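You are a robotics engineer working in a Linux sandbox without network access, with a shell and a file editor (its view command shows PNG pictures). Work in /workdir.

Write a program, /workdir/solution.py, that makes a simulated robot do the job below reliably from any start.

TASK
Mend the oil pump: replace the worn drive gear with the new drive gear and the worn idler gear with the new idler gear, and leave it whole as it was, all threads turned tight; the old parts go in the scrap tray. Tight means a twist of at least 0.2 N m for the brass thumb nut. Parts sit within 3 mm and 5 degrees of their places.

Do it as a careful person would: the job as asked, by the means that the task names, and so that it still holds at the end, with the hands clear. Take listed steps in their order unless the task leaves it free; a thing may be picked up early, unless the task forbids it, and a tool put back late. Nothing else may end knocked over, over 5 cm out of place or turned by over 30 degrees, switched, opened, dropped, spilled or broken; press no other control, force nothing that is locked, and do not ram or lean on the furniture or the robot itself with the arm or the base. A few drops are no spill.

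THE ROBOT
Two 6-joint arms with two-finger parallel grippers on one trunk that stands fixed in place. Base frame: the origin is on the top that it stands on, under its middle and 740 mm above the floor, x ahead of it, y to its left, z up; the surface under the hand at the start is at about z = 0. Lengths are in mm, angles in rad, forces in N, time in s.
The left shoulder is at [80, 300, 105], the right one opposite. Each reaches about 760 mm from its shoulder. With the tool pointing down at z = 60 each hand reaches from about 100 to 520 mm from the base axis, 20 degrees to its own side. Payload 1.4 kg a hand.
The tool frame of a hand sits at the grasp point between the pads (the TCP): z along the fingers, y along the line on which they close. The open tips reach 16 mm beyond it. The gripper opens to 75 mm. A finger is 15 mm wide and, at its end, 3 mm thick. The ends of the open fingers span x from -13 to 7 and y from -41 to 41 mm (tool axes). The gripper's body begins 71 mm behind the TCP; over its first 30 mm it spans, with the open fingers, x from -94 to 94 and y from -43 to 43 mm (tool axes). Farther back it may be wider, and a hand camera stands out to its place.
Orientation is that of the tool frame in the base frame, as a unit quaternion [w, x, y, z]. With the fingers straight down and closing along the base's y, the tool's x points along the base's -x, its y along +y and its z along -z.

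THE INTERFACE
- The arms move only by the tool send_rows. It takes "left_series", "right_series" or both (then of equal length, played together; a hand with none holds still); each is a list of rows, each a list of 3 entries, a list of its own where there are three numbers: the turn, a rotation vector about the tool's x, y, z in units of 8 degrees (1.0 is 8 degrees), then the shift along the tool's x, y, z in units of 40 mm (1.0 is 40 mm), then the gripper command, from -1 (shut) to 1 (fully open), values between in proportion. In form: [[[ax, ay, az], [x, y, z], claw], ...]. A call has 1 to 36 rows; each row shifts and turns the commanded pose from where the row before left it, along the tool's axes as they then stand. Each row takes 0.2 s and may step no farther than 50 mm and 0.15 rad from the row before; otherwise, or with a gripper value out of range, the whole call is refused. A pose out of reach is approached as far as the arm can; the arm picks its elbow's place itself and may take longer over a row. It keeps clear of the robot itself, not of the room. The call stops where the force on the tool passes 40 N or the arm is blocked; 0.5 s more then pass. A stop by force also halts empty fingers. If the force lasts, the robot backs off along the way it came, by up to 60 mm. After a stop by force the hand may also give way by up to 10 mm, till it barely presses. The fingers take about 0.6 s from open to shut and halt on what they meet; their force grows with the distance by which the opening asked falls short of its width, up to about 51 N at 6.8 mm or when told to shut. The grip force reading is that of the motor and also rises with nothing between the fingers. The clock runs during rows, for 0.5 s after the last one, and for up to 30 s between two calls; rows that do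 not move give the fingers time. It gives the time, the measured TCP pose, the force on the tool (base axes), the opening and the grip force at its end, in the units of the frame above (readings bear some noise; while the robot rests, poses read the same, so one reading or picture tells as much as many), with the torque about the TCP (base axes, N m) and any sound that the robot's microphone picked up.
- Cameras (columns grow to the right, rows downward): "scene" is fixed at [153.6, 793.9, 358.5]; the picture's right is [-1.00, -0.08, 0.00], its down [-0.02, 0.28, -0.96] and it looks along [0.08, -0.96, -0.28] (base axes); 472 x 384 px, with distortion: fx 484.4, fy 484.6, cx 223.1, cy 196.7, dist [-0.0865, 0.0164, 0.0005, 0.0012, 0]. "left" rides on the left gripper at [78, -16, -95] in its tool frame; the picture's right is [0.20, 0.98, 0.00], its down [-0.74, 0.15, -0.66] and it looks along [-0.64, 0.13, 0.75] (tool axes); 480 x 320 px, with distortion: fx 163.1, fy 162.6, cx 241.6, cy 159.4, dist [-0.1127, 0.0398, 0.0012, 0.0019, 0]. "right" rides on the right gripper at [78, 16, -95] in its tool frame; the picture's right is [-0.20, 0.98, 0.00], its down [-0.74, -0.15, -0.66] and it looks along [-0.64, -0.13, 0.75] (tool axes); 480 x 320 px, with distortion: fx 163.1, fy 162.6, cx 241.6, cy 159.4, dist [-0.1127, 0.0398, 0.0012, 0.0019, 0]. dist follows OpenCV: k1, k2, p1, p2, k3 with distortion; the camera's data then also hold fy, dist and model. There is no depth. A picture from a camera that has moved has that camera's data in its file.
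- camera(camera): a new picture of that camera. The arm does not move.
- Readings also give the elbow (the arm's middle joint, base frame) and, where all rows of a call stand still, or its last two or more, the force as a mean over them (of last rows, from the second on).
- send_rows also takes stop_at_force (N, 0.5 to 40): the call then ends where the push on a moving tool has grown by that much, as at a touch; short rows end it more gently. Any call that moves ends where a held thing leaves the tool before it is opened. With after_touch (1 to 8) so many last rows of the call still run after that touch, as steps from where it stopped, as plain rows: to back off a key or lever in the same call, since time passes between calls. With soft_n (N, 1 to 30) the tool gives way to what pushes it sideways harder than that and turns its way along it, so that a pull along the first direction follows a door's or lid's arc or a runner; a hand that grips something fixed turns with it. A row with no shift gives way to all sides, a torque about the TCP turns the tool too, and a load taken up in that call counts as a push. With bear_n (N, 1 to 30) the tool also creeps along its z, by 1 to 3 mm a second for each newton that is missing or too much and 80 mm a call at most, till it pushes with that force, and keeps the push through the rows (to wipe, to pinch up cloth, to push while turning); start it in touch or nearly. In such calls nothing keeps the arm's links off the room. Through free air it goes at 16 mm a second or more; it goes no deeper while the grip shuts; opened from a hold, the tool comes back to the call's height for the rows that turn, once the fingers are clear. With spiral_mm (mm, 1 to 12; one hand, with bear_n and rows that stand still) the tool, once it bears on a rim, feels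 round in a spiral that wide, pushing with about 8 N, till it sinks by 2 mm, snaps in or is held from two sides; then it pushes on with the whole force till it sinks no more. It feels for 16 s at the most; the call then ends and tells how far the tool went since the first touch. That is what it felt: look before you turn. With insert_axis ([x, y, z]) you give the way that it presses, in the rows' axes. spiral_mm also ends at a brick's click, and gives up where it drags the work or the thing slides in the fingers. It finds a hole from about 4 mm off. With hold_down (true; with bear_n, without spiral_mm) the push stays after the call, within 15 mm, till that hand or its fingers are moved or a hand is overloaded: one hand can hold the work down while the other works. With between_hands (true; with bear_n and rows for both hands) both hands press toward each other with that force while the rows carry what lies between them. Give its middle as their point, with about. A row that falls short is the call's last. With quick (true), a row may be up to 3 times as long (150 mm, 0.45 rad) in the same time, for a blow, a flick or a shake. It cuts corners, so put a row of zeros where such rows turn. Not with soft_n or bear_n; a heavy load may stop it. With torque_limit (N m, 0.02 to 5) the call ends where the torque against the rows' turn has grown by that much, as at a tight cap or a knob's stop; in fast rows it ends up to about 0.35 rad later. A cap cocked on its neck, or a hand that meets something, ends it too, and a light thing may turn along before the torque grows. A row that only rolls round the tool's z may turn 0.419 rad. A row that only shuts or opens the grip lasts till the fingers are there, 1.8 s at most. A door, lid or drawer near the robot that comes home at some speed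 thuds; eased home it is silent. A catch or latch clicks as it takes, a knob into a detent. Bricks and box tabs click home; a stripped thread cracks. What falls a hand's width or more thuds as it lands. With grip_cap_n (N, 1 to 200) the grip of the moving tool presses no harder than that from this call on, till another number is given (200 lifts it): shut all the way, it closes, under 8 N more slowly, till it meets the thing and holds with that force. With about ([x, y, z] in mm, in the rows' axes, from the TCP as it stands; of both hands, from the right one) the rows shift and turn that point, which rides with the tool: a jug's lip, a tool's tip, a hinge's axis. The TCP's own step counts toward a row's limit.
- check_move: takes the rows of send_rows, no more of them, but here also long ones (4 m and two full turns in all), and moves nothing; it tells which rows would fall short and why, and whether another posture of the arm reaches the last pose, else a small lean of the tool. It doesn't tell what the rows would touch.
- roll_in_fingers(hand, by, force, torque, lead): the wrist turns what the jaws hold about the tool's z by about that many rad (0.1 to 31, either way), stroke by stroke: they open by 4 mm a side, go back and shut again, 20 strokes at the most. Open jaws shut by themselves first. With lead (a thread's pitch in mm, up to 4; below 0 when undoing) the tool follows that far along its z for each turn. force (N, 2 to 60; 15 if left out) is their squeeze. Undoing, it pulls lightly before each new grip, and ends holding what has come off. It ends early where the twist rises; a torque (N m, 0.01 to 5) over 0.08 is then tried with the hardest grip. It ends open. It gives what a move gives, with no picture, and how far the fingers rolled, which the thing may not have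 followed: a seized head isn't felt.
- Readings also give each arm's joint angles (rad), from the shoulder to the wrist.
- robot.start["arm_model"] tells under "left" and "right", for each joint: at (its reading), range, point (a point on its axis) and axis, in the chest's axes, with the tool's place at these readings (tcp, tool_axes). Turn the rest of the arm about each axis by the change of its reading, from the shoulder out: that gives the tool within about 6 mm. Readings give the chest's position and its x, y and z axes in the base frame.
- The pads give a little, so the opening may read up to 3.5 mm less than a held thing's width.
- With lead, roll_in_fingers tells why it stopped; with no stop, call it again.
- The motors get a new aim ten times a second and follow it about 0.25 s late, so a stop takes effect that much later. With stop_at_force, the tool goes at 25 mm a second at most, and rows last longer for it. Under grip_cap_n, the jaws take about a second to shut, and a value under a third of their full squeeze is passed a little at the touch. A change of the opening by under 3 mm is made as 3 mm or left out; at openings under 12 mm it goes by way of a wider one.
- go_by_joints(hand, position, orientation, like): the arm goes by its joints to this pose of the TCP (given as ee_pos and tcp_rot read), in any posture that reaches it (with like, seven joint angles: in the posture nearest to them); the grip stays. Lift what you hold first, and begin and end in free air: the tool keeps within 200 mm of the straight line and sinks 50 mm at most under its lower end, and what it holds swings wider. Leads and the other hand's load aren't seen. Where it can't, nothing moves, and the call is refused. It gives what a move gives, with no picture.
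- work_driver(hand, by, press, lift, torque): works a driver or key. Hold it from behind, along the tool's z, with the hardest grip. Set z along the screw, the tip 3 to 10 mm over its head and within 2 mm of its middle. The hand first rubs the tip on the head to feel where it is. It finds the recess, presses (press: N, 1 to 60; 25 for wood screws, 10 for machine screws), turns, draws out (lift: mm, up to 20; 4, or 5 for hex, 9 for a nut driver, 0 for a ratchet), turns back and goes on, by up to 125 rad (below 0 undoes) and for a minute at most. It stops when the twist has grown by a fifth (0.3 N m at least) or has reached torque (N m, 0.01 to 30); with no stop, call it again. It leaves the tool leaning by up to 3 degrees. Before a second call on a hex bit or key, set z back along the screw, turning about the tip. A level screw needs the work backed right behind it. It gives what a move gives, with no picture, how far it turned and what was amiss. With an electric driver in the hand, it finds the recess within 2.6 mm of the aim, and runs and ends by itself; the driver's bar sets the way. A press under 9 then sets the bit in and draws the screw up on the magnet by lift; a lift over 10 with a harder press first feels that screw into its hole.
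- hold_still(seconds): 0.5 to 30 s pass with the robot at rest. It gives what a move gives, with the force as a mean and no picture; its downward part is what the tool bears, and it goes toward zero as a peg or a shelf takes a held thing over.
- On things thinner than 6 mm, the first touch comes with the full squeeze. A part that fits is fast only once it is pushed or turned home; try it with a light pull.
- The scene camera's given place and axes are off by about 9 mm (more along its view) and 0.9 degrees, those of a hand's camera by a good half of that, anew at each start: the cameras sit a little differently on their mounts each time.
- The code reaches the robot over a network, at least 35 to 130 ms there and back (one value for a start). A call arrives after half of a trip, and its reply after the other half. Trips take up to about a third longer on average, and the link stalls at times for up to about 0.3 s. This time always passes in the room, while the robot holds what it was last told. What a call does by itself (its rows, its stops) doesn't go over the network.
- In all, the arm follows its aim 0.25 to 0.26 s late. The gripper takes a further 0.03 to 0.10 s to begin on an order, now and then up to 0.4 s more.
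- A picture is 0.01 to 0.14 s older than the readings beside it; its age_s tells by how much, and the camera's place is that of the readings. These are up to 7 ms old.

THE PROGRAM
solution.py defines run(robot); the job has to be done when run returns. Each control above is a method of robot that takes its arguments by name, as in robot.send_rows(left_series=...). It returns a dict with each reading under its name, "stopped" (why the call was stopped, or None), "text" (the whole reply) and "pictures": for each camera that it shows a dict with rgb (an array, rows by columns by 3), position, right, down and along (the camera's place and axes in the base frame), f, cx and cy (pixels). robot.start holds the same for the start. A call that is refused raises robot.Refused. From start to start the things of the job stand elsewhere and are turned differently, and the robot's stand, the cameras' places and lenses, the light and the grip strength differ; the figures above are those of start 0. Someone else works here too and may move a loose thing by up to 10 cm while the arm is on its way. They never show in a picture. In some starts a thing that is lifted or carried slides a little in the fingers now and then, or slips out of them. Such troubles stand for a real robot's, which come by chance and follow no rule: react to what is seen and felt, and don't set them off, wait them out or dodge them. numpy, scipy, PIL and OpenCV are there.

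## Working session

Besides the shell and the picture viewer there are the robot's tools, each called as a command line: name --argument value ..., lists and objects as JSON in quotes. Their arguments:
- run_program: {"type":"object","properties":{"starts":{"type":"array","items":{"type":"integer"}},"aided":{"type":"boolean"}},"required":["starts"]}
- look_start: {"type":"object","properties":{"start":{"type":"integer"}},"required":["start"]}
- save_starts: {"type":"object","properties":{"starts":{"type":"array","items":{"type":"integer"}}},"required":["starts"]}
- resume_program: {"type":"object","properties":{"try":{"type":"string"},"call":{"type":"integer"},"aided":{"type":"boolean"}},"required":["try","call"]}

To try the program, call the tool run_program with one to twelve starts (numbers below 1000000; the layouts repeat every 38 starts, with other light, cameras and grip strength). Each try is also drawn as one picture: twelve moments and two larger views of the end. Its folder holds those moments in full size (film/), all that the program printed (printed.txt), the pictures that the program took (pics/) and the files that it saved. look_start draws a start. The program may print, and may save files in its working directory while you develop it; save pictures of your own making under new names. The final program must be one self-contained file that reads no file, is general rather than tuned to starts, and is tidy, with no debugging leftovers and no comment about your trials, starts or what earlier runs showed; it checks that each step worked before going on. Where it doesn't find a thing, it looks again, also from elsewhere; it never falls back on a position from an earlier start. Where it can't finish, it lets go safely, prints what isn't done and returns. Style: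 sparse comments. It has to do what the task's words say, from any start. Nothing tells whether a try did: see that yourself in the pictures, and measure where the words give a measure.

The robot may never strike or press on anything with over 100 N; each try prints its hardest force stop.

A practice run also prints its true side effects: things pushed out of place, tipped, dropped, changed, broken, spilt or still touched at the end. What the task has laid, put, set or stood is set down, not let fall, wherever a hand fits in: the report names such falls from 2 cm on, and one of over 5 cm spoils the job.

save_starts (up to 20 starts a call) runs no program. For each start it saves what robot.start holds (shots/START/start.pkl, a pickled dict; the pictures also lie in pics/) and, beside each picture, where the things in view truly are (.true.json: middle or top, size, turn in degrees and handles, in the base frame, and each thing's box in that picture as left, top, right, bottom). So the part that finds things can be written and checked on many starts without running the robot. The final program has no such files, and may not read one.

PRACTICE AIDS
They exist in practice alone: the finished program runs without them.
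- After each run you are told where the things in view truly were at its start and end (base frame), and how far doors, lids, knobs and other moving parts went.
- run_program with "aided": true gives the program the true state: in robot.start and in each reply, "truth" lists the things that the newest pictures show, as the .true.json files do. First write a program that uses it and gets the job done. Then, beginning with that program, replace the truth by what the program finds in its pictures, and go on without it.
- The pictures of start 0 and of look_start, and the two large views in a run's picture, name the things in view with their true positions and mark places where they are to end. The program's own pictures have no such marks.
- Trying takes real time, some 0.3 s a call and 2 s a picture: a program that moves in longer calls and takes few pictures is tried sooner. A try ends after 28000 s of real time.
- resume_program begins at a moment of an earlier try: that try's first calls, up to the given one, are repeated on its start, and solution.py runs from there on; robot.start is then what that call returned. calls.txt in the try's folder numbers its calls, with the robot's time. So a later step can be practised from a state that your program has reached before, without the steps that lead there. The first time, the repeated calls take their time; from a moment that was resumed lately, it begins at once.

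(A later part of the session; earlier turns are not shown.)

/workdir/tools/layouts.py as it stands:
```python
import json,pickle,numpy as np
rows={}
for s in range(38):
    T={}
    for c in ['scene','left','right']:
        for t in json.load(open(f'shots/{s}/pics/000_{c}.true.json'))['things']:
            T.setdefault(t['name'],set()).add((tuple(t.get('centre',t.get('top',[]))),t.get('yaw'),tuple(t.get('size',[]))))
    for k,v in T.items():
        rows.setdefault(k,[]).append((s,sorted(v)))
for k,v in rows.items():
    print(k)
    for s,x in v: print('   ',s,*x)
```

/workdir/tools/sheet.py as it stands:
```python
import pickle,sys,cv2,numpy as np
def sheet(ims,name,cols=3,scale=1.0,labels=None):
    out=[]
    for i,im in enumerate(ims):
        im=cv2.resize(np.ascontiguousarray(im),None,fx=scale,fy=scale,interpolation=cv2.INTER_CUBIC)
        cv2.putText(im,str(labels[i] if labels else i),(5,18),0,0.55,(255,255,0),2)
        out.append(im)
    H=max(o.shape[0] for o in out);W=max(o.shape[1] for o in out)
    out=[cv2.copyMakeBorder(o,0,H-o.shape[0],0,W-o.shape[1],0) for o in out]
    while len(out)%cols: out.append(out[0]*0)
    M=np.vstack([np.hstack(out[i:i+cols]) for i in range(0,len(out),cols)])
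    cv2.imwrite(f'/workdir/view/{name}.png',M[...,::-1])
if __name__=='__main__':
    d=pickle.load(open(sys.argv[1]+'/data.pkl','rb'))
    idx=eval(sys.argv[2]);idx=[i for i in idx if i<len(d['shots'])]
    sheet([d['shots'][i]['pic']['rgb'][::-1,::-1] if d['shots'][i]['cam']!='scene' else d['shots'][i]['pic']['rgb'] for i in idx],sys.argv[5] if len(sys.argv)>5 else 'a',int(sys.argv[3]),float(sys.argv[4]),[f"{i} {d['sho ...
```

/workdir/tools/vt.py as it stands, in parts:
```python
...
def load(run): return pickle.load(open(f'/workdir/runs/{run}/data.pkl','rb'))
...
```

```bash
cd /workdir && cat /tmp/pm2.py; python3 tools/layouts.py | cut -c1-140 | head -250
```

```text
__name__='x'
exec(open('/tmp/pm.py').read());exec(open('tools/refine.py').read())
F=pickle.load(open('/tmp/fits.pkl','rb'));items=[]
for o in F:
    s=o['s'];p=Picture(s['pic'],o['Tt']@o['mount']);p.hand=[(Finger,o['Tt']@f) for f in Finger.poses(75)]
    items.append(dict(p=p,pose=frame([220,0,0])))
m=refine(model,m,[k for k in m if k not in('nt','pz','p0')],items,3)
m=refine(model,m,[k for k in m if k not in('nt',)],items,4,1.5)
pickle.dump(m,open('/tmp/m.pkl','wb'))
for o,i in zip(F,items): o['Tt']=frame([220,0,0])@inv(i['pose'])@o['Tt'];o['info']=i['f'].information
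pickle.dump(F,open('/tmp/fits2.pkl','wb'))
sheet([overlay(items[i],model(m),k=5) for i in(6,18,30,0)],'a',2)
new drive gear
    0 ((261.0, 268.0, 34.0), -5.0, (38.0, 36.0, 68.0))
    1 ((348.0, 29.0, 34.0), -93.0, (38.0, 36.0, 68.0))
    2 ((85.0, 141.0, 34.0), 33.0, (38.0, 36.0, 68.0))
    3 ((296.0, 327.0, 34.0), 125.0, (38.0, 36.0, 68.0))
    4 ((445.0, -9.0, 34.0), -60.0, (38.0, 36.0, 68.0))
    5 ((436.0, 199.0, 34.0), -85.0, (38.0, 36.0, 68.0))
    6 ((214.0, 126.0, 34.0), -66.0, (38.0, 36.0, 68.0))
    7 ((324.0, 87.0, 34.0), 92.0, (38.0, 36.0, 68.0))
    8 ((318.0, 149.0, 39.0), 36.0, (38.0, 36.0, 68.0))
    9 ((262.0, 120.0, 34.0), -112.0, (38.0, 36.0, 68.0))
    10 ((370.0, 206.0, 34.0), 101.0, (38.0, 36.0, 68.0))
    11 ((411.0, 233.0, 34.0), -154.0, (38.0, 36.0, 68.0))
    12 ((125.0, 30.0, 19.0), 7.0, (38.0, 36.0, 68.0))
    13 ((383.0, 80.0, 34.0), 116.0, (38.0, 36.0, 68.0))
    15 ((265.0, 327.0, 34.0), -155.0, (38.0, 36.0, 68.0))
    16 ((231.0, -183.0, 34.0), 75.0, (38.0, 36.0, 68.0))
    17 ((3.0, 90.0, 34.0), -14.0, (38.0, 36.0, 68.0))
    18 ((357.0, 137.0, 34.0), 42.0, (38.0, 36.0, 68.0))
    19 ((315.0, 219.0, 34.0), 169.0, (38.0, 36.0, 68.0))
    20 ((327.0, -13.0, 34.0), -94.0, (38.0, 36.0, 68.0))
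    21 ((248.0, 349.0, 34.0), -2.0, (38.0, 36.0, 68.0))
    22 ((284.0, 41.0, 34.0), -95.0, (38.0, 36.0, 68.0))
    23 ((267.0, 282.0, 34.0), 121.0, (38.0, 36.0, 68.0))
    24 ((337.0, 228.0, 34.0), 15.0, (38.0, 36.0, 68.0))
    25 ((492.0, 118.0, 34.0), -80.0, (38.0, 36.0, 68.0))
    26 ((314.0, -76.0, 34.0), 87.0, (38.0, 36.0, 68.0))
    27 ((296.0, -45.0, 18.0), 175.0, (38.0, 36.0, 68.0))
    28 ((253.0, 264.0, 34.0), -112.0, (38.0, 36.0, 68.0))
    29 ((326.0, 13.0, 34.0), -105.0, (38.0, 36.0, 68.0))
    30 ((310.0, 248.0, 34.0), 1.0, (38.0, 36.0, 68.0))
    31 ((397.0, 35.0, 34.0), -36.0, (38.0, 36.0, 68.0))
    32 ((158.0, 193.0, 34.0), 39.0, (38.0, 36.0, 68.0))
    33 ((301.0, 92.0, 34.0), -43.0, (38.0, 36.0, 68.0))
    34 ((388.0, 155.0, 34.0), 160.0, (38.0, 36.0, 68.0))
    35 ((401.0, 237.0, 34.0), 155.0, (38.0, 36.0, 68.0))
    36 ((330.0, 86.0, 34.0), -150.0, (38.0, 36.0, 68.0))
    37 ((368.0, 163.0, 18.0), -66.0, (38.0, 36.0, 68.0))
new idler gear
    0 ((192.0, -234.0, 25.0), -59.0, (38.0, 36.0, 49.0))
    1 ((347.0, -171.0, 25.0), -96.0, (38.0, 36.0, 49.0))
    2 ((96.0, -9.0, 25.0), 140.0, (38.0, 36.0, 49.0))
    3 ((44.0, 84.0, 25.0), 158.0, (38.0, 36.0, 49.0))
    4 ((435.0, 191.0, 25.0), -113.0, (38.0, 36.0, 49.0))
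    5 ((208.0, -112.0, 25.0), 48.0, (38.0, 36.0, 49.0))
    6 ((303.0, 17.0, 25.0), 162.0, (38.0, 36.0, 49.0))
    7 ((97.0, 18.0, 25.0), 107.0, (38.0, 36.0, 49.0))
    8 ((305.0, -190.0, 33.0), -163.0, (38.0, 36.0, 49.0))
    9 ((387.0, 12.0, 25.0), -4.0, (38.0, 36.0, 49.0))
    10 ((149.0, 178.0, 25.0), -138.0, (38.0, 36.0, 49.0))
    11 ((420.0, 66.0, 25.0), -89.0, (38.0, 36.0, 49.0))
    12 ((112.0, -80.0, 25.0), -165.0, (38.0, 36.0, 49.0))
    13 ((230.0, 274.0, 25.0), -100.0, (38.0, 36.0, 49.0))
    14 ((325.0, 70.0, 25.0), 60.0, (38.0, 36.0, 49.0))
    15 ((98.0, 101.0, 25.0), -66.0, (38.0, 36.0, 49.0))
    17 ((84.0, 72.0, 25.0), -159.0, (38.0, 36.0, 49.0))
    18 ((138.0, 143.0, 25.0), -23.0, (38.0, 36.0, 49.0))
    19 ((180.0, 62.0, 25.0), 165.0, (38.0, 36.0, 49.0))
    20 ((126.0, 68.0, 25.0), 101.0, (38.0, 36.0, 49.0))
    21 ((113.0, 29.0, 25.0), -53.0, (38.0, 36.0, 49.0))
    22 ((421.0, 219.0, 25.0), -129.0, (38.0, 36.0, 49.0))
    23 ((181.0, -211.0, 25.0), 18.0, (38.0, 36.0, 49.0))
    24 ((96.0, 54.0, 25.0), -130.0, (38.0, 36.0, 49.0))
    25 ((407.0, 197.0, 25.0), -127.0, (38.0, 36.0, 49.0))
    26 ((301.0, 241.0, 25.0), 110.0, (38.0, 36.0, 49.0))
    28 ((213.0, 7.0, 25.0), 55.0, (38.0, 36.0, 49.0))
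    29 ((124.0, -33.0, 25.0), 140.0, (38.0, 36.0, 49.0))
    30 ((228.0, 222.0, 25.0), 102.0, (38.0, 36.0, 49.0))
    31 ((333.0, 168.0, 25.0), -119.0, (38.0, 36.0, 49.0))
    32 ((94.0, 11.0, 25.0), -41.0, (38.0, 36.0, 49.0))
    33 ((308.0, 406.0, 25.0), 12.0, (38.0, 36.0, 49.0))
    34 ((236.0, 84.0, 25.0), -91.0, (38.0, 36.0, 49.0))
    35 ((356.0, 9.0, 25.0), -98.0, (38.0, 36.0, 49.0))
    36 ((433.0, 229.0, 25.0), -177.0, (38.0, 36.0, 49.0))
    37 ((193.0, 118.0, 25.0), -93.0, (38.0, 36.0, 49.0))
pump cover
    0 ((270.0, -100.0, 79.0), -90.0, (146.0, 54.0, 18.0))
    1 ((270.0, -100.0, 79.0), -90.0, (146.0, 54.0, 18.0))
    2 ((170.0, -150.0, 79.0), -90.0, (146.0, 54.0, 18.0))
    3 ((220.0, -50.0, 79.0), -90.0, (146.0, 54.0, 18.0))
    4 ((320.0, -150.0, 79.0), -90.0, (146.0, 54.0, 18.0))
    5 ((320.0, -150.0, 79.0), -90.0, (146.0, 54.0, 18.0))
    6 ((320.0, -150.0, 79.0), -90.0, (146.0, 54.0, 18.0))
    7 ((170.0, -100.0, 79.0), -90.0, (146.0, 54.0, 18.0))
    8 ((270.0, -100.0, 79.0), -90.0, (146.0, 54.0, 18.0))
    9 ((320.0, -100.0, 79.0), -90.0, (146.0, 54.0, 18.0))
    10 ((220.0, 0.0, 79.0), -90.0, (146.0, 54.0, 18.0))
    11 ((320.0, -150.0, 79.0), -90.0, (146.0, 54.0, 18.0))
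    12 ((170.0, -100.0, 79.0), -90.0, (146.0, 54.0, 18.0))
    13 ((270.0, -100.0, 79.0), -90.0, (146.0, 54.0, 18.0))
    14 ((220.0, 0.0, 79.0), -90.0, (146.0, 54.0, 18.0))
    15 ((220.0, -50.0, 79.0), -90.0, (146.0, 54.0, 18.0))
    16 ((320.0, -150.0, 79.0), -90.0, (146.0, 54.0, 18.0))
    17 ((170.0, -100.0, 79.0), -90.0, (146.0, 54.0, 18.0))
    18 ((220.0, -50.0, 79.0), -90.0, (146.0, 54.0, 18.0))
    19 ((220.0, -50.0, 79.0), -90.0, (146.0, 54.0, 18.0))
    20 ((270.0, -150.0, 79.0), -90.0, (146.0, 54.0, 18.0))
    21 ((220.0, 0.0, 79.0), -90.0, (146.0, 54.0, 18.0))
    22 ((320.0, -100.0, 79.0), -90.0, (146.0, 54.0, 18.0))
    23 ((270.0, -100.0, 79.0), -90.0, (146.0, 54.0, 18.0))
    24 ((220.0, -50.0, 79.0), -90.0, (146.0, 54.0, 18.0))
    25 ((270.0, -100.0, 79.0), -90.0, (146.0, 54.0, 18.0))
    26 ((220.0, -150.0, 79.0), -90.0, (146.0, 54.0, 18.0))
    27 ((220.0, 50.0, 79.0), -90.0, (146.0, 54.0, 18.0))
    28 ((120.0, -100.0, 79.0), -90.0, (146.0, 54.0, 18.0))
    29 ((220.0, 50.0, 79.0), -90.0, (146.0, 54.0, 18.0))
    30 ((270.0, -100.0, 79.0), -90.0, (146.0, 54.0, 18.0))
    31 ((220.0, 50.0, 79.0), -90.0, (146.0, 54.0, 18.0))
    32 ((220.0, 0.0, 79.0), -90.0, (146.0, 54.0, 18.0))
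    33 ((170.0, 50.0, 79.0), -90.0, (146.0, 54.0, 18.0))
    34 ((220.0, -50.0, 79.0), -90.0, (146.0, 54.0, 18.0))
    35 ((270.0, -100.0, 79.0), -90.0, (146.0, 54.0, 18.0))
    36 ((220.0, -50.0, 79.0), -90.0, (146.0, 54.0, 18.0))
    37 ((270.0, -100.0, 79.0), -90.0, (146.0, 54.0, 18.0))
brass thumb nut
    0 ((270.0, -162.0, 95.0), -90.0, (27.0, 27.0, 16.0)) ((270.0, -38.0, 95.0), -90.0, (27.0, 27.0, 16.0))
    1 ((270.0, -162.0, 95.0), -90.0, (27.0, 27.0, 16.0)) ((270.0, -38.0, 95.0), -90.0, (27.0, 27.0, 16.0))
    2 ((170.0, -212.0, 95.0), -90.0, (27.0, 27.0, 16.0)) ((170.0, -88.0, 95.0), -90.0, (27.0, 27.0, 16.0))
    3 ((220.0, -112.0, 95.0), -90.0, (27.0, 27.0, 16.0)) ((220.0, 12.0, 95.0), -90.0, (27.0, 27.0, 16.0))
    4 ((320.0, -212.0, 95.0), -90.0, (27.0, 27.0, 16.0)) ((320.0, -88.0, 95.0), -90.0, (27.0, 27.0, 16.0))
    5 ((320.0, -212.0, 95.0), -90.0, (27.0, 27.0, 16.0)) ((320.0, -88.0, 95.0), -90.0, (27.0, 27.0, 16.0))
    6 ((320.0, -212.0, 95.0), -90.0, (27.0, 27.0, 16.0)) ((320.0, -88.0, 95.0), -90.0, (27.0, 27.0, 16.0))
    7 ((170.0, -162.0, 95.0), -90.0, (27.0, 27.0, 16.0)) ((170.0, -38.0, 95.0), -90.0, (27.0, 27.0, 16.0))
    8 ((270.0, -162.0, 95.0), -90.0, (27.0, 27.0, 16.0)) ((270.0, -38.0, 95.0), -90.0, (27.0, 27.0, 16.0))
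    9 ((320.0, -162.0, 95.0), -90.0, (27.0, 27.0, 16.0)) ((320.0, -38.0, 95.0), -90.0, (27.0, 27.0, 16.0))
    10 ((220.0, -62.0, 95.0), -90.0, (27.0, 27.0, 16.0)) ((220.0, 62.0, 95.0), -90.0, (27.0, 27.0, 16.0))
    11 ((320.0, -212.0, 95.0), -90.0, (27.0, 27.0, 16.0)) ((320.0, -88.0, 95.0), -90.0, (27.0, 27.0, 16.0))
    12 ((170.0, -162.0, 95.0), -90.0, (27.0, 27.0, 16.0)) ((170.0, -38.0, 95.0), -90.0, (27.0, 27.0, 16.0))
    13 ((270.0, -162.0, 95.0), -90.0, (27.0, 27.0, 16.0)) ((270.0, -38.0, 95.0), -90.0, (27.0, 27.0, 16.0))
    14 ((220.0, -62.0, 95.0), -90.0, (27.0, 27.0, 16.0)) ((220.0, 62.0, 95.0), -90.0, (27.0, 27.0, 16.0))
    15 ((220.0, -112.0, 95.0), -90.0, (27.0, 27.0, 16.0)) ((220.0, 12.0, 95.0), -90.0, (27.0, 27.0, 16.0))
    16 ((320.0, -212.0, 95.0), -90.0, (27.0, 27.0, 16.0))
    17 ((170.0, -162.0, 95.0), -90.0, (27.0, 27.0, 16.0)) ((170.0, -38.0, 95.0), -90.0, (27.0, 27.0, 16.0))
    18 ((220.0, -112.0, 95.0), -90.0, (27.0, 27.0, 16.0)) ((220.0, 12.0, 95.0), -90.0, (27.0, 27.0, 16.0))
    19 ((220.0, -112.0, 95.0), -90.0, (27.0, 27.0, 16.0)) ((220.0, 12.0, 95.0), -90.0, (27.0, 27.0, 16.0))
    20 ((270.0, -212.0, 95.0), -90.0, (27.0, 27.0, 16.0)) ((270.0, -88.0, 95.0), -90.0, (27.0, 27.0, 16.0))
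    21 ((220.0, -62.0, 95.0), -90.0, (27.0, 27.0, 16.0)) ((220.0, 62.0, 95.0), -90.0, (27.0, 27.0, 16.0))
    22 ((320.0, -162.0, 95.0), -90.0, (27.0, 27.0, 16.0)) ((320.0, -38.0, 95.0), -90.0, (27.0, 27.0, 16.0))
    23 ((270.0, -162.0, 95.0), -90.0, (27.0, 27.0, 16.0)) ((270.0, -38.0, 95.0), -90.0, (27.0, 27.0, 16.0))
    24 ((220.0, -112.0, 95.0), -90.0, (27.0, 27.0, 16.0)) ((220.0, 12.0, 95.0), -90.0, (27.0, 27.0, 16.0))
    25 ((270.0, -162.0, 95.0), -90.0, (27.0, 27.0, 16.0)) ((270.0, -38.0, 95.0), -90.0, (27.0, 27.0, 16.0))
    26 ((220.0, -212.0, 95.0), -90.0, (27.0, 27.0, 16.0)) ((220.0, -88.0, 95.0), -90.0, (27.0, 27.0, 16.0))
    27 ((220.0, -12.0, 95.0), -90.0, (27.0, 27.0, 16.0)) ((220.0, 112.0, 95.0), -90.0, (27.0, 27.0, 16.0))
    28 ((120.0, -162.0, 95.0), -90.0, (27.0, 27.0, 16.0)) ((120.0, -38.0, 95.0), -90.0, (27.0, 27.0, 16.0))
    29 ((220.0, -12.0, 95.0), -90.0, (27.0, 27.0, 16.0)) ((220.0, 112.0, 95.0), -90.0, (27.0, 27.0, 16.0))
    30 ((270.0, -162.0, 95.0), -90.0, (27.0, 27.0, 16.0)) ((270.0, -38.0, 95.0), -90.0, (27.0, 27.0, 16.0))
    31 ((220.0, -12.0, 95.0), -90.0, (27.0, 27.0, 16.0)) ((220.0, 112.0, 95.0), -90.0, (27.0, 27.0, 16.0))
    32 ((220.0, -62.0, 95.0), -90.0, (27.0, 27.0, 16.0)) ((220.0, 62.0, 95.0), -90.0, (27.0, 27.0, 16.0))
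    33 ((170.0, -12.0, 95.0), -90.0, (27.0, 27.0, 16.0)) ((170.0, 112.0, 95.0), -90.0, (27.0, 27.0, 16.0))
    34 ((220.0, -112.0, 95.0), -90.0, (27.0, 27.0, 16.0)) ((220.0, 12.0, 95.0), -90.0, (27.0, 27.0, 16.0))
    35 ((270.0, -162.0, 95.0), -90.0, (27.0, 27.0, 16.0)) ((270.0, -38.0, 95.0), -90.0, (27.0, 27.0, 16.0))
    36 ((220.0, -112.0, 95.0), -90.0, (27.0, 27.0, 16.0)) ((220.0, 12.0, 95.0), -90.0, (27.0, 27.0, 16.0))
    37 ((270.0, -38.0, 95.0), -90.0, (27.0, 27.0, 16.0))
worn drive gear
    0 ((270.0, -84.0, 69.0), -90.0, (38.0, 36.0, 68.0))
    1 ((270.0, -84.0, 69.0), -90.0, (38.0, 36.0, 68.0))
    2 ((170.0, -134.0, 69.0), -90.0, (38.0, 36.0, 68.0))
    3 ((220.0, -34.0, 69.0), -90.0, (38.0, 36.0, 68.0))
    4 ((320.0, -134.0, 69.0), -90.0, (38.0, 36.0, 68.0))
    5 ((320.0, -134.0, 69.0), -90.0, (38.0, 36.0, 68.0))
    6 ((320.0, -134.0, 69.0), -90.0, (38.0, 36.0, 68.0))
    8 ((270.0, -84.0, 69.0), -90.0, (38.0, 36.0, 68.0))
    9 ((320.0, -84.0, 69.0), -90.0, (38.0, 36.0, 68.0))
    10 ((220.0, 16.0, 69.0), -90.0, (38.0, 36.0, 68.0))
    11 ((320.0, -134.0, 69.0), -90.0, (38.0, 36.0, 68.0))
    12 ((170.0, -84.0, 69.0), -90.0, (38.0, 36.0, 68.0))
    13 ((270.0, -84.0, 69.0), -90.0, (38.0, 36.0, 68.0))
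    14 ((220.0, 16.0, 69.0), -90.0, (38.0, 36.0, 68.0))
    15 ((220.0, -34.0, 69.0), -90.0, (38.0, 36.0, 68.0))
    16 ((320.0, -134.0, 69.0), -90.0, (38.0, 36.0, 68.0))
    17 ((170.0, -84.0, 69.0), -90.0, (38.0, 36.0, 68.0))
    18 ((220.0, -34.0, 69.0), -90.0, (38.0, 36.0, 68.0))
    19 ((220.0, -34.0, 69.0), -90.0, (38.0, 36.0, 68.0))
    20 ((270.0, -134.0, 69.0), -90.0, (38.0, 36.0, 68.0))
    21 ((220.0, 16.0, 69.0), -90.0, (38.0, 36.0, 68.0))
    22 ((320.0, -84.0, 69.0), -90.0, (38.0, 36.0, 68.0))
    23 ((270.0, -84.0, 69.0), -90.0, (38.0, 36.0, 68.0))
    24 ((220.0, -34.0, 69.0), -90.0, (38.0, 36.0, 68.0))
    25 ((270.0, -84.0, 69.0), -90.0, (38.0, 36.0, 68.0))
    26 ((220.0, -134.0, 69.0), -90.0, (38.0, 36.0, 68.0))
    27 ((220.0, 66.0, 69.0), -90.0, (38.0, 36.0, 68.0))
    28 ((120.0, -84.0, 69.0), -90.0, (38.0, 36.0, 68.0))
    29 ((220.0, 66.0, 69.0), -90.0, (38.0, 36.0, 68.0))
    30 ((270.0, -84.0, 69.0), -90.0, (38.0, 36.0, 68.0))
    31 ((220.0, 66.0, 69.0), -90.0, (38.0, 36.0, 68.0))
    32 ((220.0, 16.0, 69.0), -90.0, (38.0, 36.0, 68.0))
    33 ((170.0, 66.0, 69.0), -90.0, (38.0, 36.0, 68.0))
    34 ((220.0, -34.0, 69.0), -90.0, (38.0, 36.0, 68.0))
    35 ((270.0, -84.0, 69.0), -90.0, (38.0, 36.0, 68.0))
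    36 ((220.0, -34.0, 69.0), -90.0, (38.0, 36.0, 68.0))
    37 ((270.0, -84.0, 69.0), -90.0, (38.0, 36.0, 68.0))
scrap tray
    0 ((203.0, -424.0, 15.0), -101.0, (150.0, 130.0, 30.0))
    1 ((233.0, -331.0, 4.0), -60.0, (140.0, 120.0)) ((233.0, -331.0, 15.0), -60.0, (150.0, 130.0, 30.0))
    2 ((272.0, -419.0, 4.0), -53.0, (140.0, 120.0)) ((272.0, -419.0, 15.0), -53.0, (150.0, 130.0, 30.0))
    3 ((356.0, -298.0, 4.0), -72.0, (140.0, 120.0)) ((356.0, -298.0, 15.0), -72.0, (150.0, 130.0, 30.0))
    4 ((236.0, -354.0, 4.0), -88.0, (140.0, 120.0)) ((236.0, -354.0, 15.0), -88.0, (150.0, 130.0, 30.0))
    5 ((252.0, -371.0, 4.0), -120.0, (140.0, 120.0)) ((252.0, -371.0, 15.0), -120.0, (150.0, 130.0, 30.0))
    6 ((286.0, -469.0, 4.0), -113.0, (140.0, 120.0)) ((286.0, -469.0, 15.0), -113.0, (150.0, 130.0, 30.0))
    7 ((255.0, -353.0, 4.0), -115.0, (140.0, 120.0)) ((255.0, -353.0, 15.0), -115.0, (150.0, 130.0, 30.0))
    8 ((227.0, -405.0, 4.0), -73.0, (140.0, 120.0)) ((227.0, -405.0, 15.0), -73.0, (150.0, 130.0, 30.0))
    9 ((243.0, -336.0, 4.0), -83.0, (140.0, 120.0)) ((243.0, -336.0, 15.0), -83.0, (150.0, 130.0, 30.0))
    10 ((274.0, -277.0, 4.0), -121.0, (140.0, 120.0)) ((274.0, -277.0, 15.0), -121.0, (150.0, 130.0, 30.0))
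    11 ((263.0, -376.0, 4.0), -97.0, (140.0, 120.0)) ((263.0, -376.0, 15.0), -97.0, (150.0, 130.0, 30.0))
    12 ((228.0, -403.0, 4.0), -69.0, (140.0, 120.0)) ((228.0, -403.0, 15.0), -69.0, (150.0, 130.0, 30.0))
    13 ((245.0, -361.0, 4.0), -73.0, (140.0, 120.0)) ((245.0, -361.0, 15.0), -73.0, (150.0, 130.0, 30.0))
    14 ((240.0, -258.0, 15.0), -78.0, (150.0, 130.0, 30.0))
    15 ((299.0, -317.0, 4.0), -71.0, (140.0, 120.0)) ((299.0, -317.0, 15.0), -71.0, (150.0, 130.0, 30.0))
    16 ((275.0, -388.0, 4.0), -115.0, (140.0, 120.0)) ((275.0, -388.0, 15.0), -115.0, (150.0, 130.0, 30.0))
    17 ((238.0, -338.0, 4.0), -60.0, (140.0, 120.0)) ((238.0, -338.0, 15.0), -60.0, (150.0, 130.0, 30.0))
    18 ((244.0, -373.0, 4.0), -112.0, (140.0, 120.0)) ((244.0, -373.0, 15.0), -112.0, (150.0, 130.0, 30.0))
    19 ((239.0, -243.0, 15.0), 14.0, (150.0, 130.0, 30.0))
    20 ((300.0, -428.0, 4.0), -88.0, (140.0, 120.0)) ((300.0, -428.0, 15.0), -88.0, (150.0, 130.0, 30.0))
    21 ((217.0, -215.0, 4.0), -59.0, (140.0, 120.0)) ((217.0, -215.0, 15.0), -59.0, (150.0, 130.0, 30.0))
    22 ((339.0, -421.0, 4.0), -80.0, (140.0, 120.0)) ((339.0, -421.0, 15.0), -80.0, (150.0, 130.0, 30.0))
    23 ((319.0, -327.0, 4.0), -92.0, (140.0, 120.0)) ((319.0, -327.0, 15.0), -92.0, (150.0, 130.0, 30.0))
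    24 ((267.0, -345.0, 15.0), -127.0, (150.0, 130.0, 30.0))
    25 ((229.0, -412.0, 4.0), -121.0, (140.0, 120.0)) ((229.0, -412.0, 15.0), -121.0, (150.0, 130.0, 30.0))
    26 ((367.0, -460.0, 4.0), -107.0, (140.0, 120.0)) ((367.0, -460.0, 15.0), -107.0, (150.0, 130.0, 30.0))
    27 ((357.0, -265.0, 4.0), -61.0, (140.0, 120.0)) ((357.0, -265.0, 15.0), -61.0, (150.0, 130.0, 30.0))
    28 ((211.0, -373.0, 4.0), -88.0, (140.0, 120.0)) ((211.0, -373.0, 15.0), -88.0, (150.0, 130.0, 30.0))
    29 ((281.0, -210.0, 4.0), -92.0, (140.0, 120.0)) ((281.0, -210.0, 15.0), -92.0, (150.0, 130.0, 30.0))
    30 ((238.0, -315.0, 15.0), -85.0, (150.0, 130.0, 30.0))
    31 ((356.0, -233.0, 4.0), -86.0, (140.0, 120.0)) ((356.0, -233.0, 15.0), -86.0, (150.0, 130.0, 30.0))
    32 ((241.0, -330.0, 4.0), -105.0, (140.0, 120.0)) ((241.0, -330.0, 15.0), -105.0, (150.0, 130.0, 30.0))
    33 ((287.0, -156.0, 15.0), -113.0, (150.0, 130.0, 30.0))
    34 ((366.0, -271.0, 4.0), -99.0, (140.0, 120.0)) ((366.0, -271.0, 15.0), -99.0, (150.0, 130.0, 30.0))
    35 ((269.0, -348.0, 4.0), -61.0, (140.0, 120.0)) ((269.0, -348.0, 15.0), -61.0, (150.0, 130.0, 30.0))
    36 ((221.0, -382.0, 4.0), -104.0, (140.0, 120.0)) ((221.0, -382.0, 15.0), -104.0, (150.0, 130.0, 30.0))
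    37 ((261.0, -400.0, 4.0), -50.0, (140.0, 120.0)) ((261.0, -400.0, 15.0), -50.0, (150.0, 130.0, 30.0))
leaflet
    0 ((521.0, -12.0, 133.0), -102.0, (420.0, 193.0, 265.0))
    1 ((545.0, 32.0, 133.0), -109.0, (420.0, 193.0, 265.0))
    2 ((408.0, -43.0, 133.0), -84.0, (420.0, 193.0, 265.0))
    3 ((513.0, 37.0, 133.0), -90.0, (420.0, 193.0, 265.0))
    4 ((616.0, -80.0, 133.0), -84.0, (420.0, 193.0, 265.0))
    5 ((572.0, -133.0, 133.0), -70.0, (420.0, 193.0, 265.0))
    6 ((587.0, -204.0, 133.0), -111.0, (420.0, 193.0, 265.0))
    7 ((518.0, 8.0, 133.0), -98.0, (420.0, 193.0, 265.0))
    8 ((574.0, -116.0, 133.0), -78.0, (420.0, 193.0, 265.0))
    9 ((578.0, -108.0, 133.0), -76.0, (420.0, 193.0, 265.0))
    10 ((558.0, -73.0, 133.0), -92.0, (420.0, 193.0, 265.0))
    11 ((624.0, -23.0, 133.0), -72.0, (420.0, 193.0, 265.0))
    12 ((411.0, -69.0, 133.0), -87.0, (420.0, 193.0, 265.0))
    13 ((557.0, -110.0, 133.0), -100.0, (420.0, 193.0, 265.0))
    14 ((543.0, 87.0, 133.0), -86.0, (420.0, 193.0, 265.0))
    15 ((513.0, 24.0, 133.0), -96.0, (420.0, 193.0, 265.0))
    16 ((576.0, -206.0, 133.0), -98.0, (420.0, 193.0, 265.0))
    17 ((530.0, -186.0, 133.0), -86.0, (420.0, 193.0, 265.0))
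    18 ((545.0, -166.0, 133.0), -76.0, (420.0, 193.0, 265.0))
```

View /workdir/start0/pics/000_scene.png

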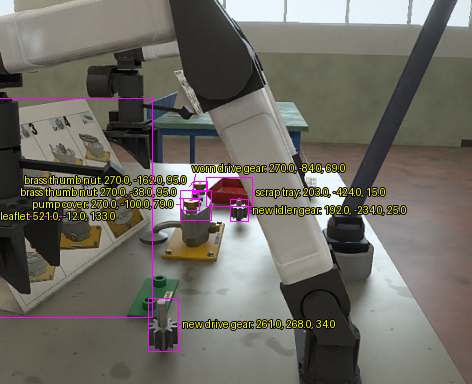

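```bash
cd /workdir && python3 -c "
import pickle,pprint
s=pickle.load(open('shots/0/start.pkl','rb'))
pprint.pprint(s['arm_model'],width=200)
print(s.keys())
import json
pprint.pprint(json.load(open('shots/0/pics/000_scene.true.json')),width=200)
"; python3 tools/sheet.py runs/005_start0 "range(0,28,3)" 3 1.0 a
```

```text
{'left': {'at': [0.01152, 0.43424, 0.00017, 1.33204, 1.36869, 1.5495, 0.01693],
          'axis': [[0.0, 0.0, -1.0], [0.0116, 0.9999, 0.0], [0.0, 0.0, 0.0], [0.0116, 0.9999, 0.0], [0.0116, 0.9999, 0.0], [0.9999, -0.0116, 0.0067], [-0.0064, 0.0214, 0.9998]],
          'point': [[60.0, 300.0, -40.9], [80.0, 299.7, 0.0], [80.0, 299.7, 0.0], [191.1, 298.5, 239.5], [443.0, 295.5, 250.8], [483.0, 295.1, 177.1], [443.7, 294.8, 141.5]],
          'range': [[-2.58309, 3.01942], [-1.53589, 2.05949], [0.0, 0.0], [0.03491, 3.05433], [-1.53589, 1.53589], [0.03491, 3.10669], [-2.05949, 2.05949]],
          'slides': [False, False, False, False, False, False, False],
          'tcp': [400.6, 291.8, 10.3],
          'tool_axes': [[-1.0, -0.0054, -0.0063], [-0.0052, 0.9998, -0.0214], [0.0064, -0.0214, -0.9998]]},
 'right': {'at': [0.0089, 0.44611, 0.0, 1.2884, 1.40848, 1.5523, 0.0178],
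           'axis': [[0.0, 0.0, 1.0], [-0.0089, 1.0, 0.0], [0.0, 0.0, 0.0], [-0.0089, 1.0, 0.0], [-0.0089, 1.0, 0.0], [-1.0, -0.0089, 0.0014], [-0.0016, 0.0185, -0.9998]],
           'point': [[60.0, -300.0, -40.9], [80.0, -299.8, 0.0], [80.0, -299.8, 0.0], [193.9, -298.8, 238.2], [445.4, -296.5, 257.5], [484.8, -296.2, 183.4], [445.2, -295.9, 148.2]],
           'range': [[-2.58309, 3.01942], [-1.53589, 2.05949], [0.0, 0.0], [0.03491, 3.05433], [-1.53589, 1.53589], [0.03491, 3.10669], [-2.05949, 2.05949]],
           'slides': [False, False, False, False, False, False, False],
           'tcp': [401.0, -293.1, 17.3],
           'tool_axes': [[-1.0, 0.0089, 0.0018], [0.0089, 0.9998, 0.0185], [-0.0016, 0.0185, -0.9998]]}}
dict_keys(['stopped', 'text', 'time_s', 'left_ee_pos', 'left_tcp_rot', 'left_force', 'left_torque', 'left_width', 'left_grip_force', 'left_joint angles', 'left_elbow', 'right_ee_pos', 'right_tcp_rot', 'right_force', 'right_torque', 'right_width', 'right_grip_force', 'right_joint angles', 'right_elbow', 'chest position', 'chest axes', 'pictures', 'arm_model'])
{'things': [{'box': [148, 298, 178, 351], 'centre': [261.0, 268.0, 34.0], 'foot_top_z': [0.0, 68.0], 'name': 'new drive gear', 'size': [38.0, 36.0, 68.0], 'tilt': 0, 'yaw': -5.0},
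            {'box': [230, 199, 248, 221], 'centre': [192.0, -234.0, 25.0], 'foot_top_z': [0.0, 49.0], 'name': 'new idler gear', 'size': [38.0, 36.0, 49.0], 'tilt': 0, 'yaw': -59.0},
            {'box': [180, 190, 211, 220], 'centre': [270.0, -100.0, 79.0], 'foot_top_z': [69.0, 88.0], 'name': 'pump cover', 'size': [146.0, 54.0, 18.0], 'tilt': 0, 'yaw': -90.0},
            {'box': [183, 198, 199, 210], 'centre': [270.0, -38.0, 95.0], 'foot_top_z': [87.0, 103.0], 'name': 'brass thumb nut', 'size': [27.0, 27.0, 16.0], 'tilt': 0, 'yaw': -90.0},
            {'box': [193, 181, 207, 191], 'centre': [270.0, -162.0, 95.0], 'foot_top_z': [87.0, 103.0], 'name': 'brass thumb nut', 'size': [27.0, 27.0, 16.0], 'tilt': 0, 'yaw': -90.0},
            {'box': [192, 192, 198, 199], 'centre': [270.0, -84.0, 69.0], 'foot_top_z': [35.0, 103.0], 'name': 'worn drive gear', 'size': [38.0, 36.0, 68.0], 'tilt': 0, 'yaw': -90.0},
            {'box': [206, 177, 252, 206], 'centre': [203.0, -424.0, 15.0], 'foot_top_z': [0.0, 30.0], 'name': 'scrap tray', 'size': [150.0, 130.0, 30.0], 'tilt': 0, 'yaw': -101.0},
            {'box': [-28, 98, 152, 317], 'centre': [521.0, -12.0, 133.0], 'foot_top_z': [0.0, 265.0], 'name': 'leaflet', 'size': [420.0, 193.0, 265.0], 'tilt': 0, 'yaw': -102.0}],
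 'time_s': 0.0}
```

View /workdir/view/a.png

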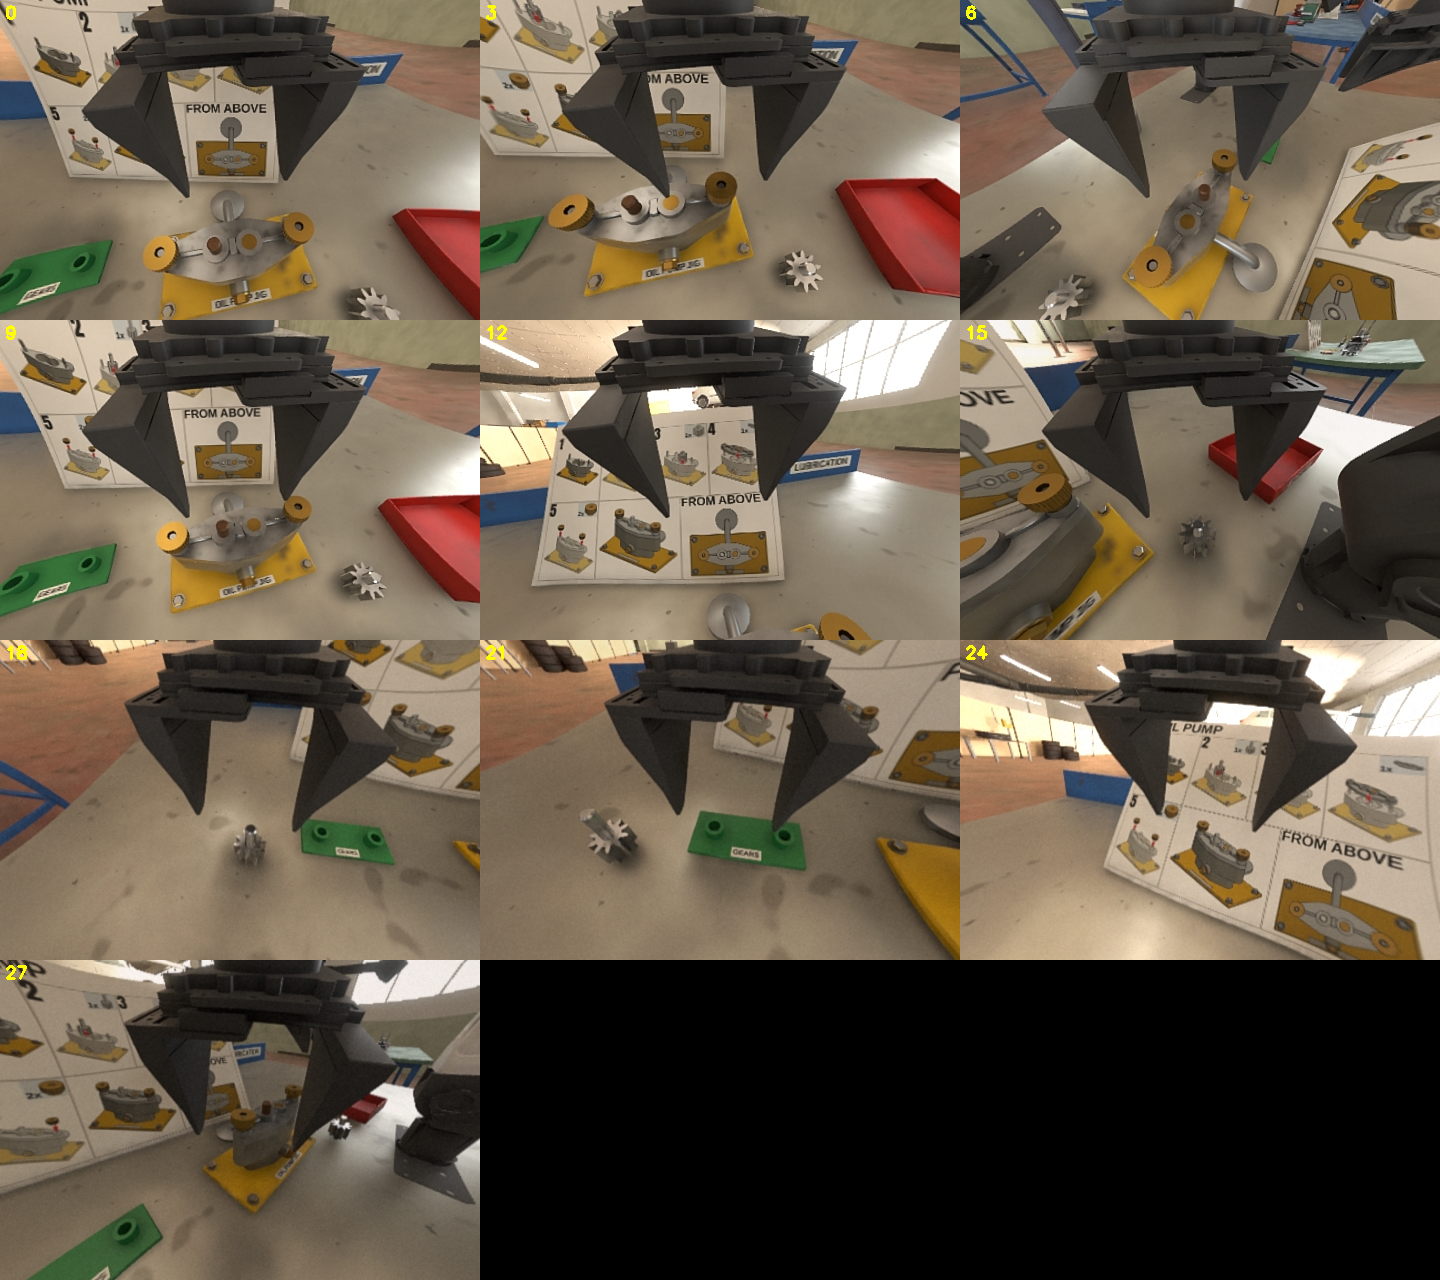

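```bash
cd /workdir && python3 tools/layouts.py | cut -c1-140 | tail -n +251 | head -80; python3 -c "
import pickle;print(pickle.load(open('/tmp/m.pkl','rb')));print(pickle.load(open('/tmp/mount.pkl','rb')))"; head -30 runs/006_start10/calls.txt
```

```text
    19 ((547.0, 3.0, 133.0), -95.0, (420.0, 193.0, 265.0))
    20 ((603.0, -182.0, 133.0), -95.0, (420.0, 193.0, 265.0))
    21 ((545.0, 118.0, 133.0), -79.0, (420.0, 193.0, 265.0))
    22 ((625.0, -159.0, 133.0), -94.0, (420.0, 193.0, 265.0))
    23 ((534.0, -71.0, 133.0), -81.0, (420.0, 193.0, 265.0))
    24 ((587.0, -47.0, 133.0), -90.0, (420.0, 193.0, 265.0))
    25 ((594.0, -200.0, 133.0), -87.0, (420.0, 193.0, 265.0))
    26 ((488.0, -107.0, 133.0), -103.0, (420.0, 193.0, 265.0))
    27 ((494.0, 146.0, 133.0), -83.0, (420.0, 193.0, 265.0))
    28 ((418.0, -66.0, 133.0), -83.0, (420.0, 193.0, 265.0))
    29 ((529.0, 171.0, 133.0), -73.0, (420.0, 193.0, 265.0))
    30 ((514.0, -1.0, 133.0), -94.0, (420.0, 193.0, 265.0))
    31 ((591.0, 23.0, 133.0), -89.0, (420.0, 193.0, 265.0))
    32 ((527.0, -113.0, 133.0), -78.0, (420.0, 193.0, 265.0))
    33 ((536.0, -13.0, 133.0), -87.0, (420.0, 193.0, 265.0))
    34 ((588.0, 23.0, 133.0), -91.0, (420.0, 193.0, 265.0))
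    35 ((634.0, -25.0, 133.0), -87.0, (420.0, 193.0, 265.0))
    36 ((450.0, -173.0, 133.0), -91.0, (420.0, 193.0, 265.0))
    37 ((626.0, -39.0, 133.0), -89.0, (420.0, 193.0, 265.0))
exhaust valve box
    4 ((60.0, -550.0, 14.0), -96.0, (105.0, 28.0, 28.0))
    5 ((60.0, -550.0, 14.0), -96.0, (105.0, 28.0, 28.0))
    6 ((60.0, -550.0, 14.0), -96.0, (105.0, 28.0, 28.0))
    9 ((60.0, -500.0, 14.0), -96.0, (105.0, 28.0, 28.0))
    11 ((60.0, -550.0, 14.0), -96.0, (105.0, 28.0, 28.0))
    16 ((60.0, -550.0, 14.0), -96.0, (105.0, 28.0, 28.0))
    22 ((60.0, -500.0, 14.0), -96.0, (105.0, 28.0, 28.0))
    26 ((-40.0, -550.0, 14.0), -96.0, (105.0, 28.0, 28.0))
    36 ((-40.0, -450.0, 14.0), -96.0, (105.0, 28.0, 28.0))
{'p0': np.float64(1.315468981749385), 'R': np.float64(26.972151824321507), 'r': np.float64(11.898435310438186), 'px': np.float64(49.51775319402874), 'py': np.float64(94.04685149151776), 'bx': np.float64(38.53043364812656), 'by': np.float64(83.34692348551252), 'pz': np.float64(7.894082298326379), 'l0': np.float64(-47.57055790547907), 'l1': np.float64(-37.03475186228297), 'ly': np.float64(35.28854494046682), 'br': np.float64(7.467192674819149), 'bz': np.float64(9.176196236292812), 'cz': np.float64(10.287528240246672), 'pr': np.float64(7.022524858500595), 'plz': np.float64(18.34990892828407), 'nr': np.float64(13.57714091348118), 'nz': np.float64(6.448259800064062), 'nt': 16, 'hr': np.float64(4.012188448096587)}
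{'left': array([[ 2.01335815e-01, -7.38840692e-01, -6.43100554e-01,
         7.74890238e+01],
       [ 9.79522274e-01,  1.51913291e-01,  1.32130494e-01,
        -1.62670503e+01],
       [ 7.21353310e-05, -6.56533917e-01,  7.54296500e-01,
        -9.57843055e+01],
       [ 0.00000000e+00,  0.00000000e+00,  0.00000000e+00,
         1.00000000e+00]]), 'right': array([[-2.04543417e-01, -7.38166058e-01, -6.42863019e-01,
         7.79415570e+01],
       [ 9.78857492e-01, -1.54224386e-01, -1.34360892e-01,
         1.62384528e+01],
       [ 3.54958560e-05, -6.56753918e-01,  7.54104959e-01,
        -9.54339723e+01],
       [ 0.00000000e+00,  0.00000000e+00,  0.00000000e+00,
         1.00000000e+00]])}
1 1.6 s send_rows
2 3.2 s send_rows
3 4.9 s send_rows
4 5.0 s camera
5 6.9 s send_rows
6 7.0 s camera
7 8.9 s send_rows
8 9.1 s camera
9 11.3 s send_rows
10 11.6 s camera
11 11.8 s camera
12 13.4 s send_rows
13 15.1 s send_rows
14 16.7 s send_rows
15 18.4 s send_rows
16 18.5 s camera
17 20.4 s send_rows
18 20.5 s camera
19 22.4 s send_rows
20 22.5 s camera
21 24.4 s send_rows
22 24.5 s camera
23 24.7 s camera
24 26.3 s send_rows
25 27.4 s send_rows
26 28.2 s send_rows
27 29.1 s send_rows
28 29.9 s send_rows
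29 30.8 s send_rows
30 31.6 s send_rows
```

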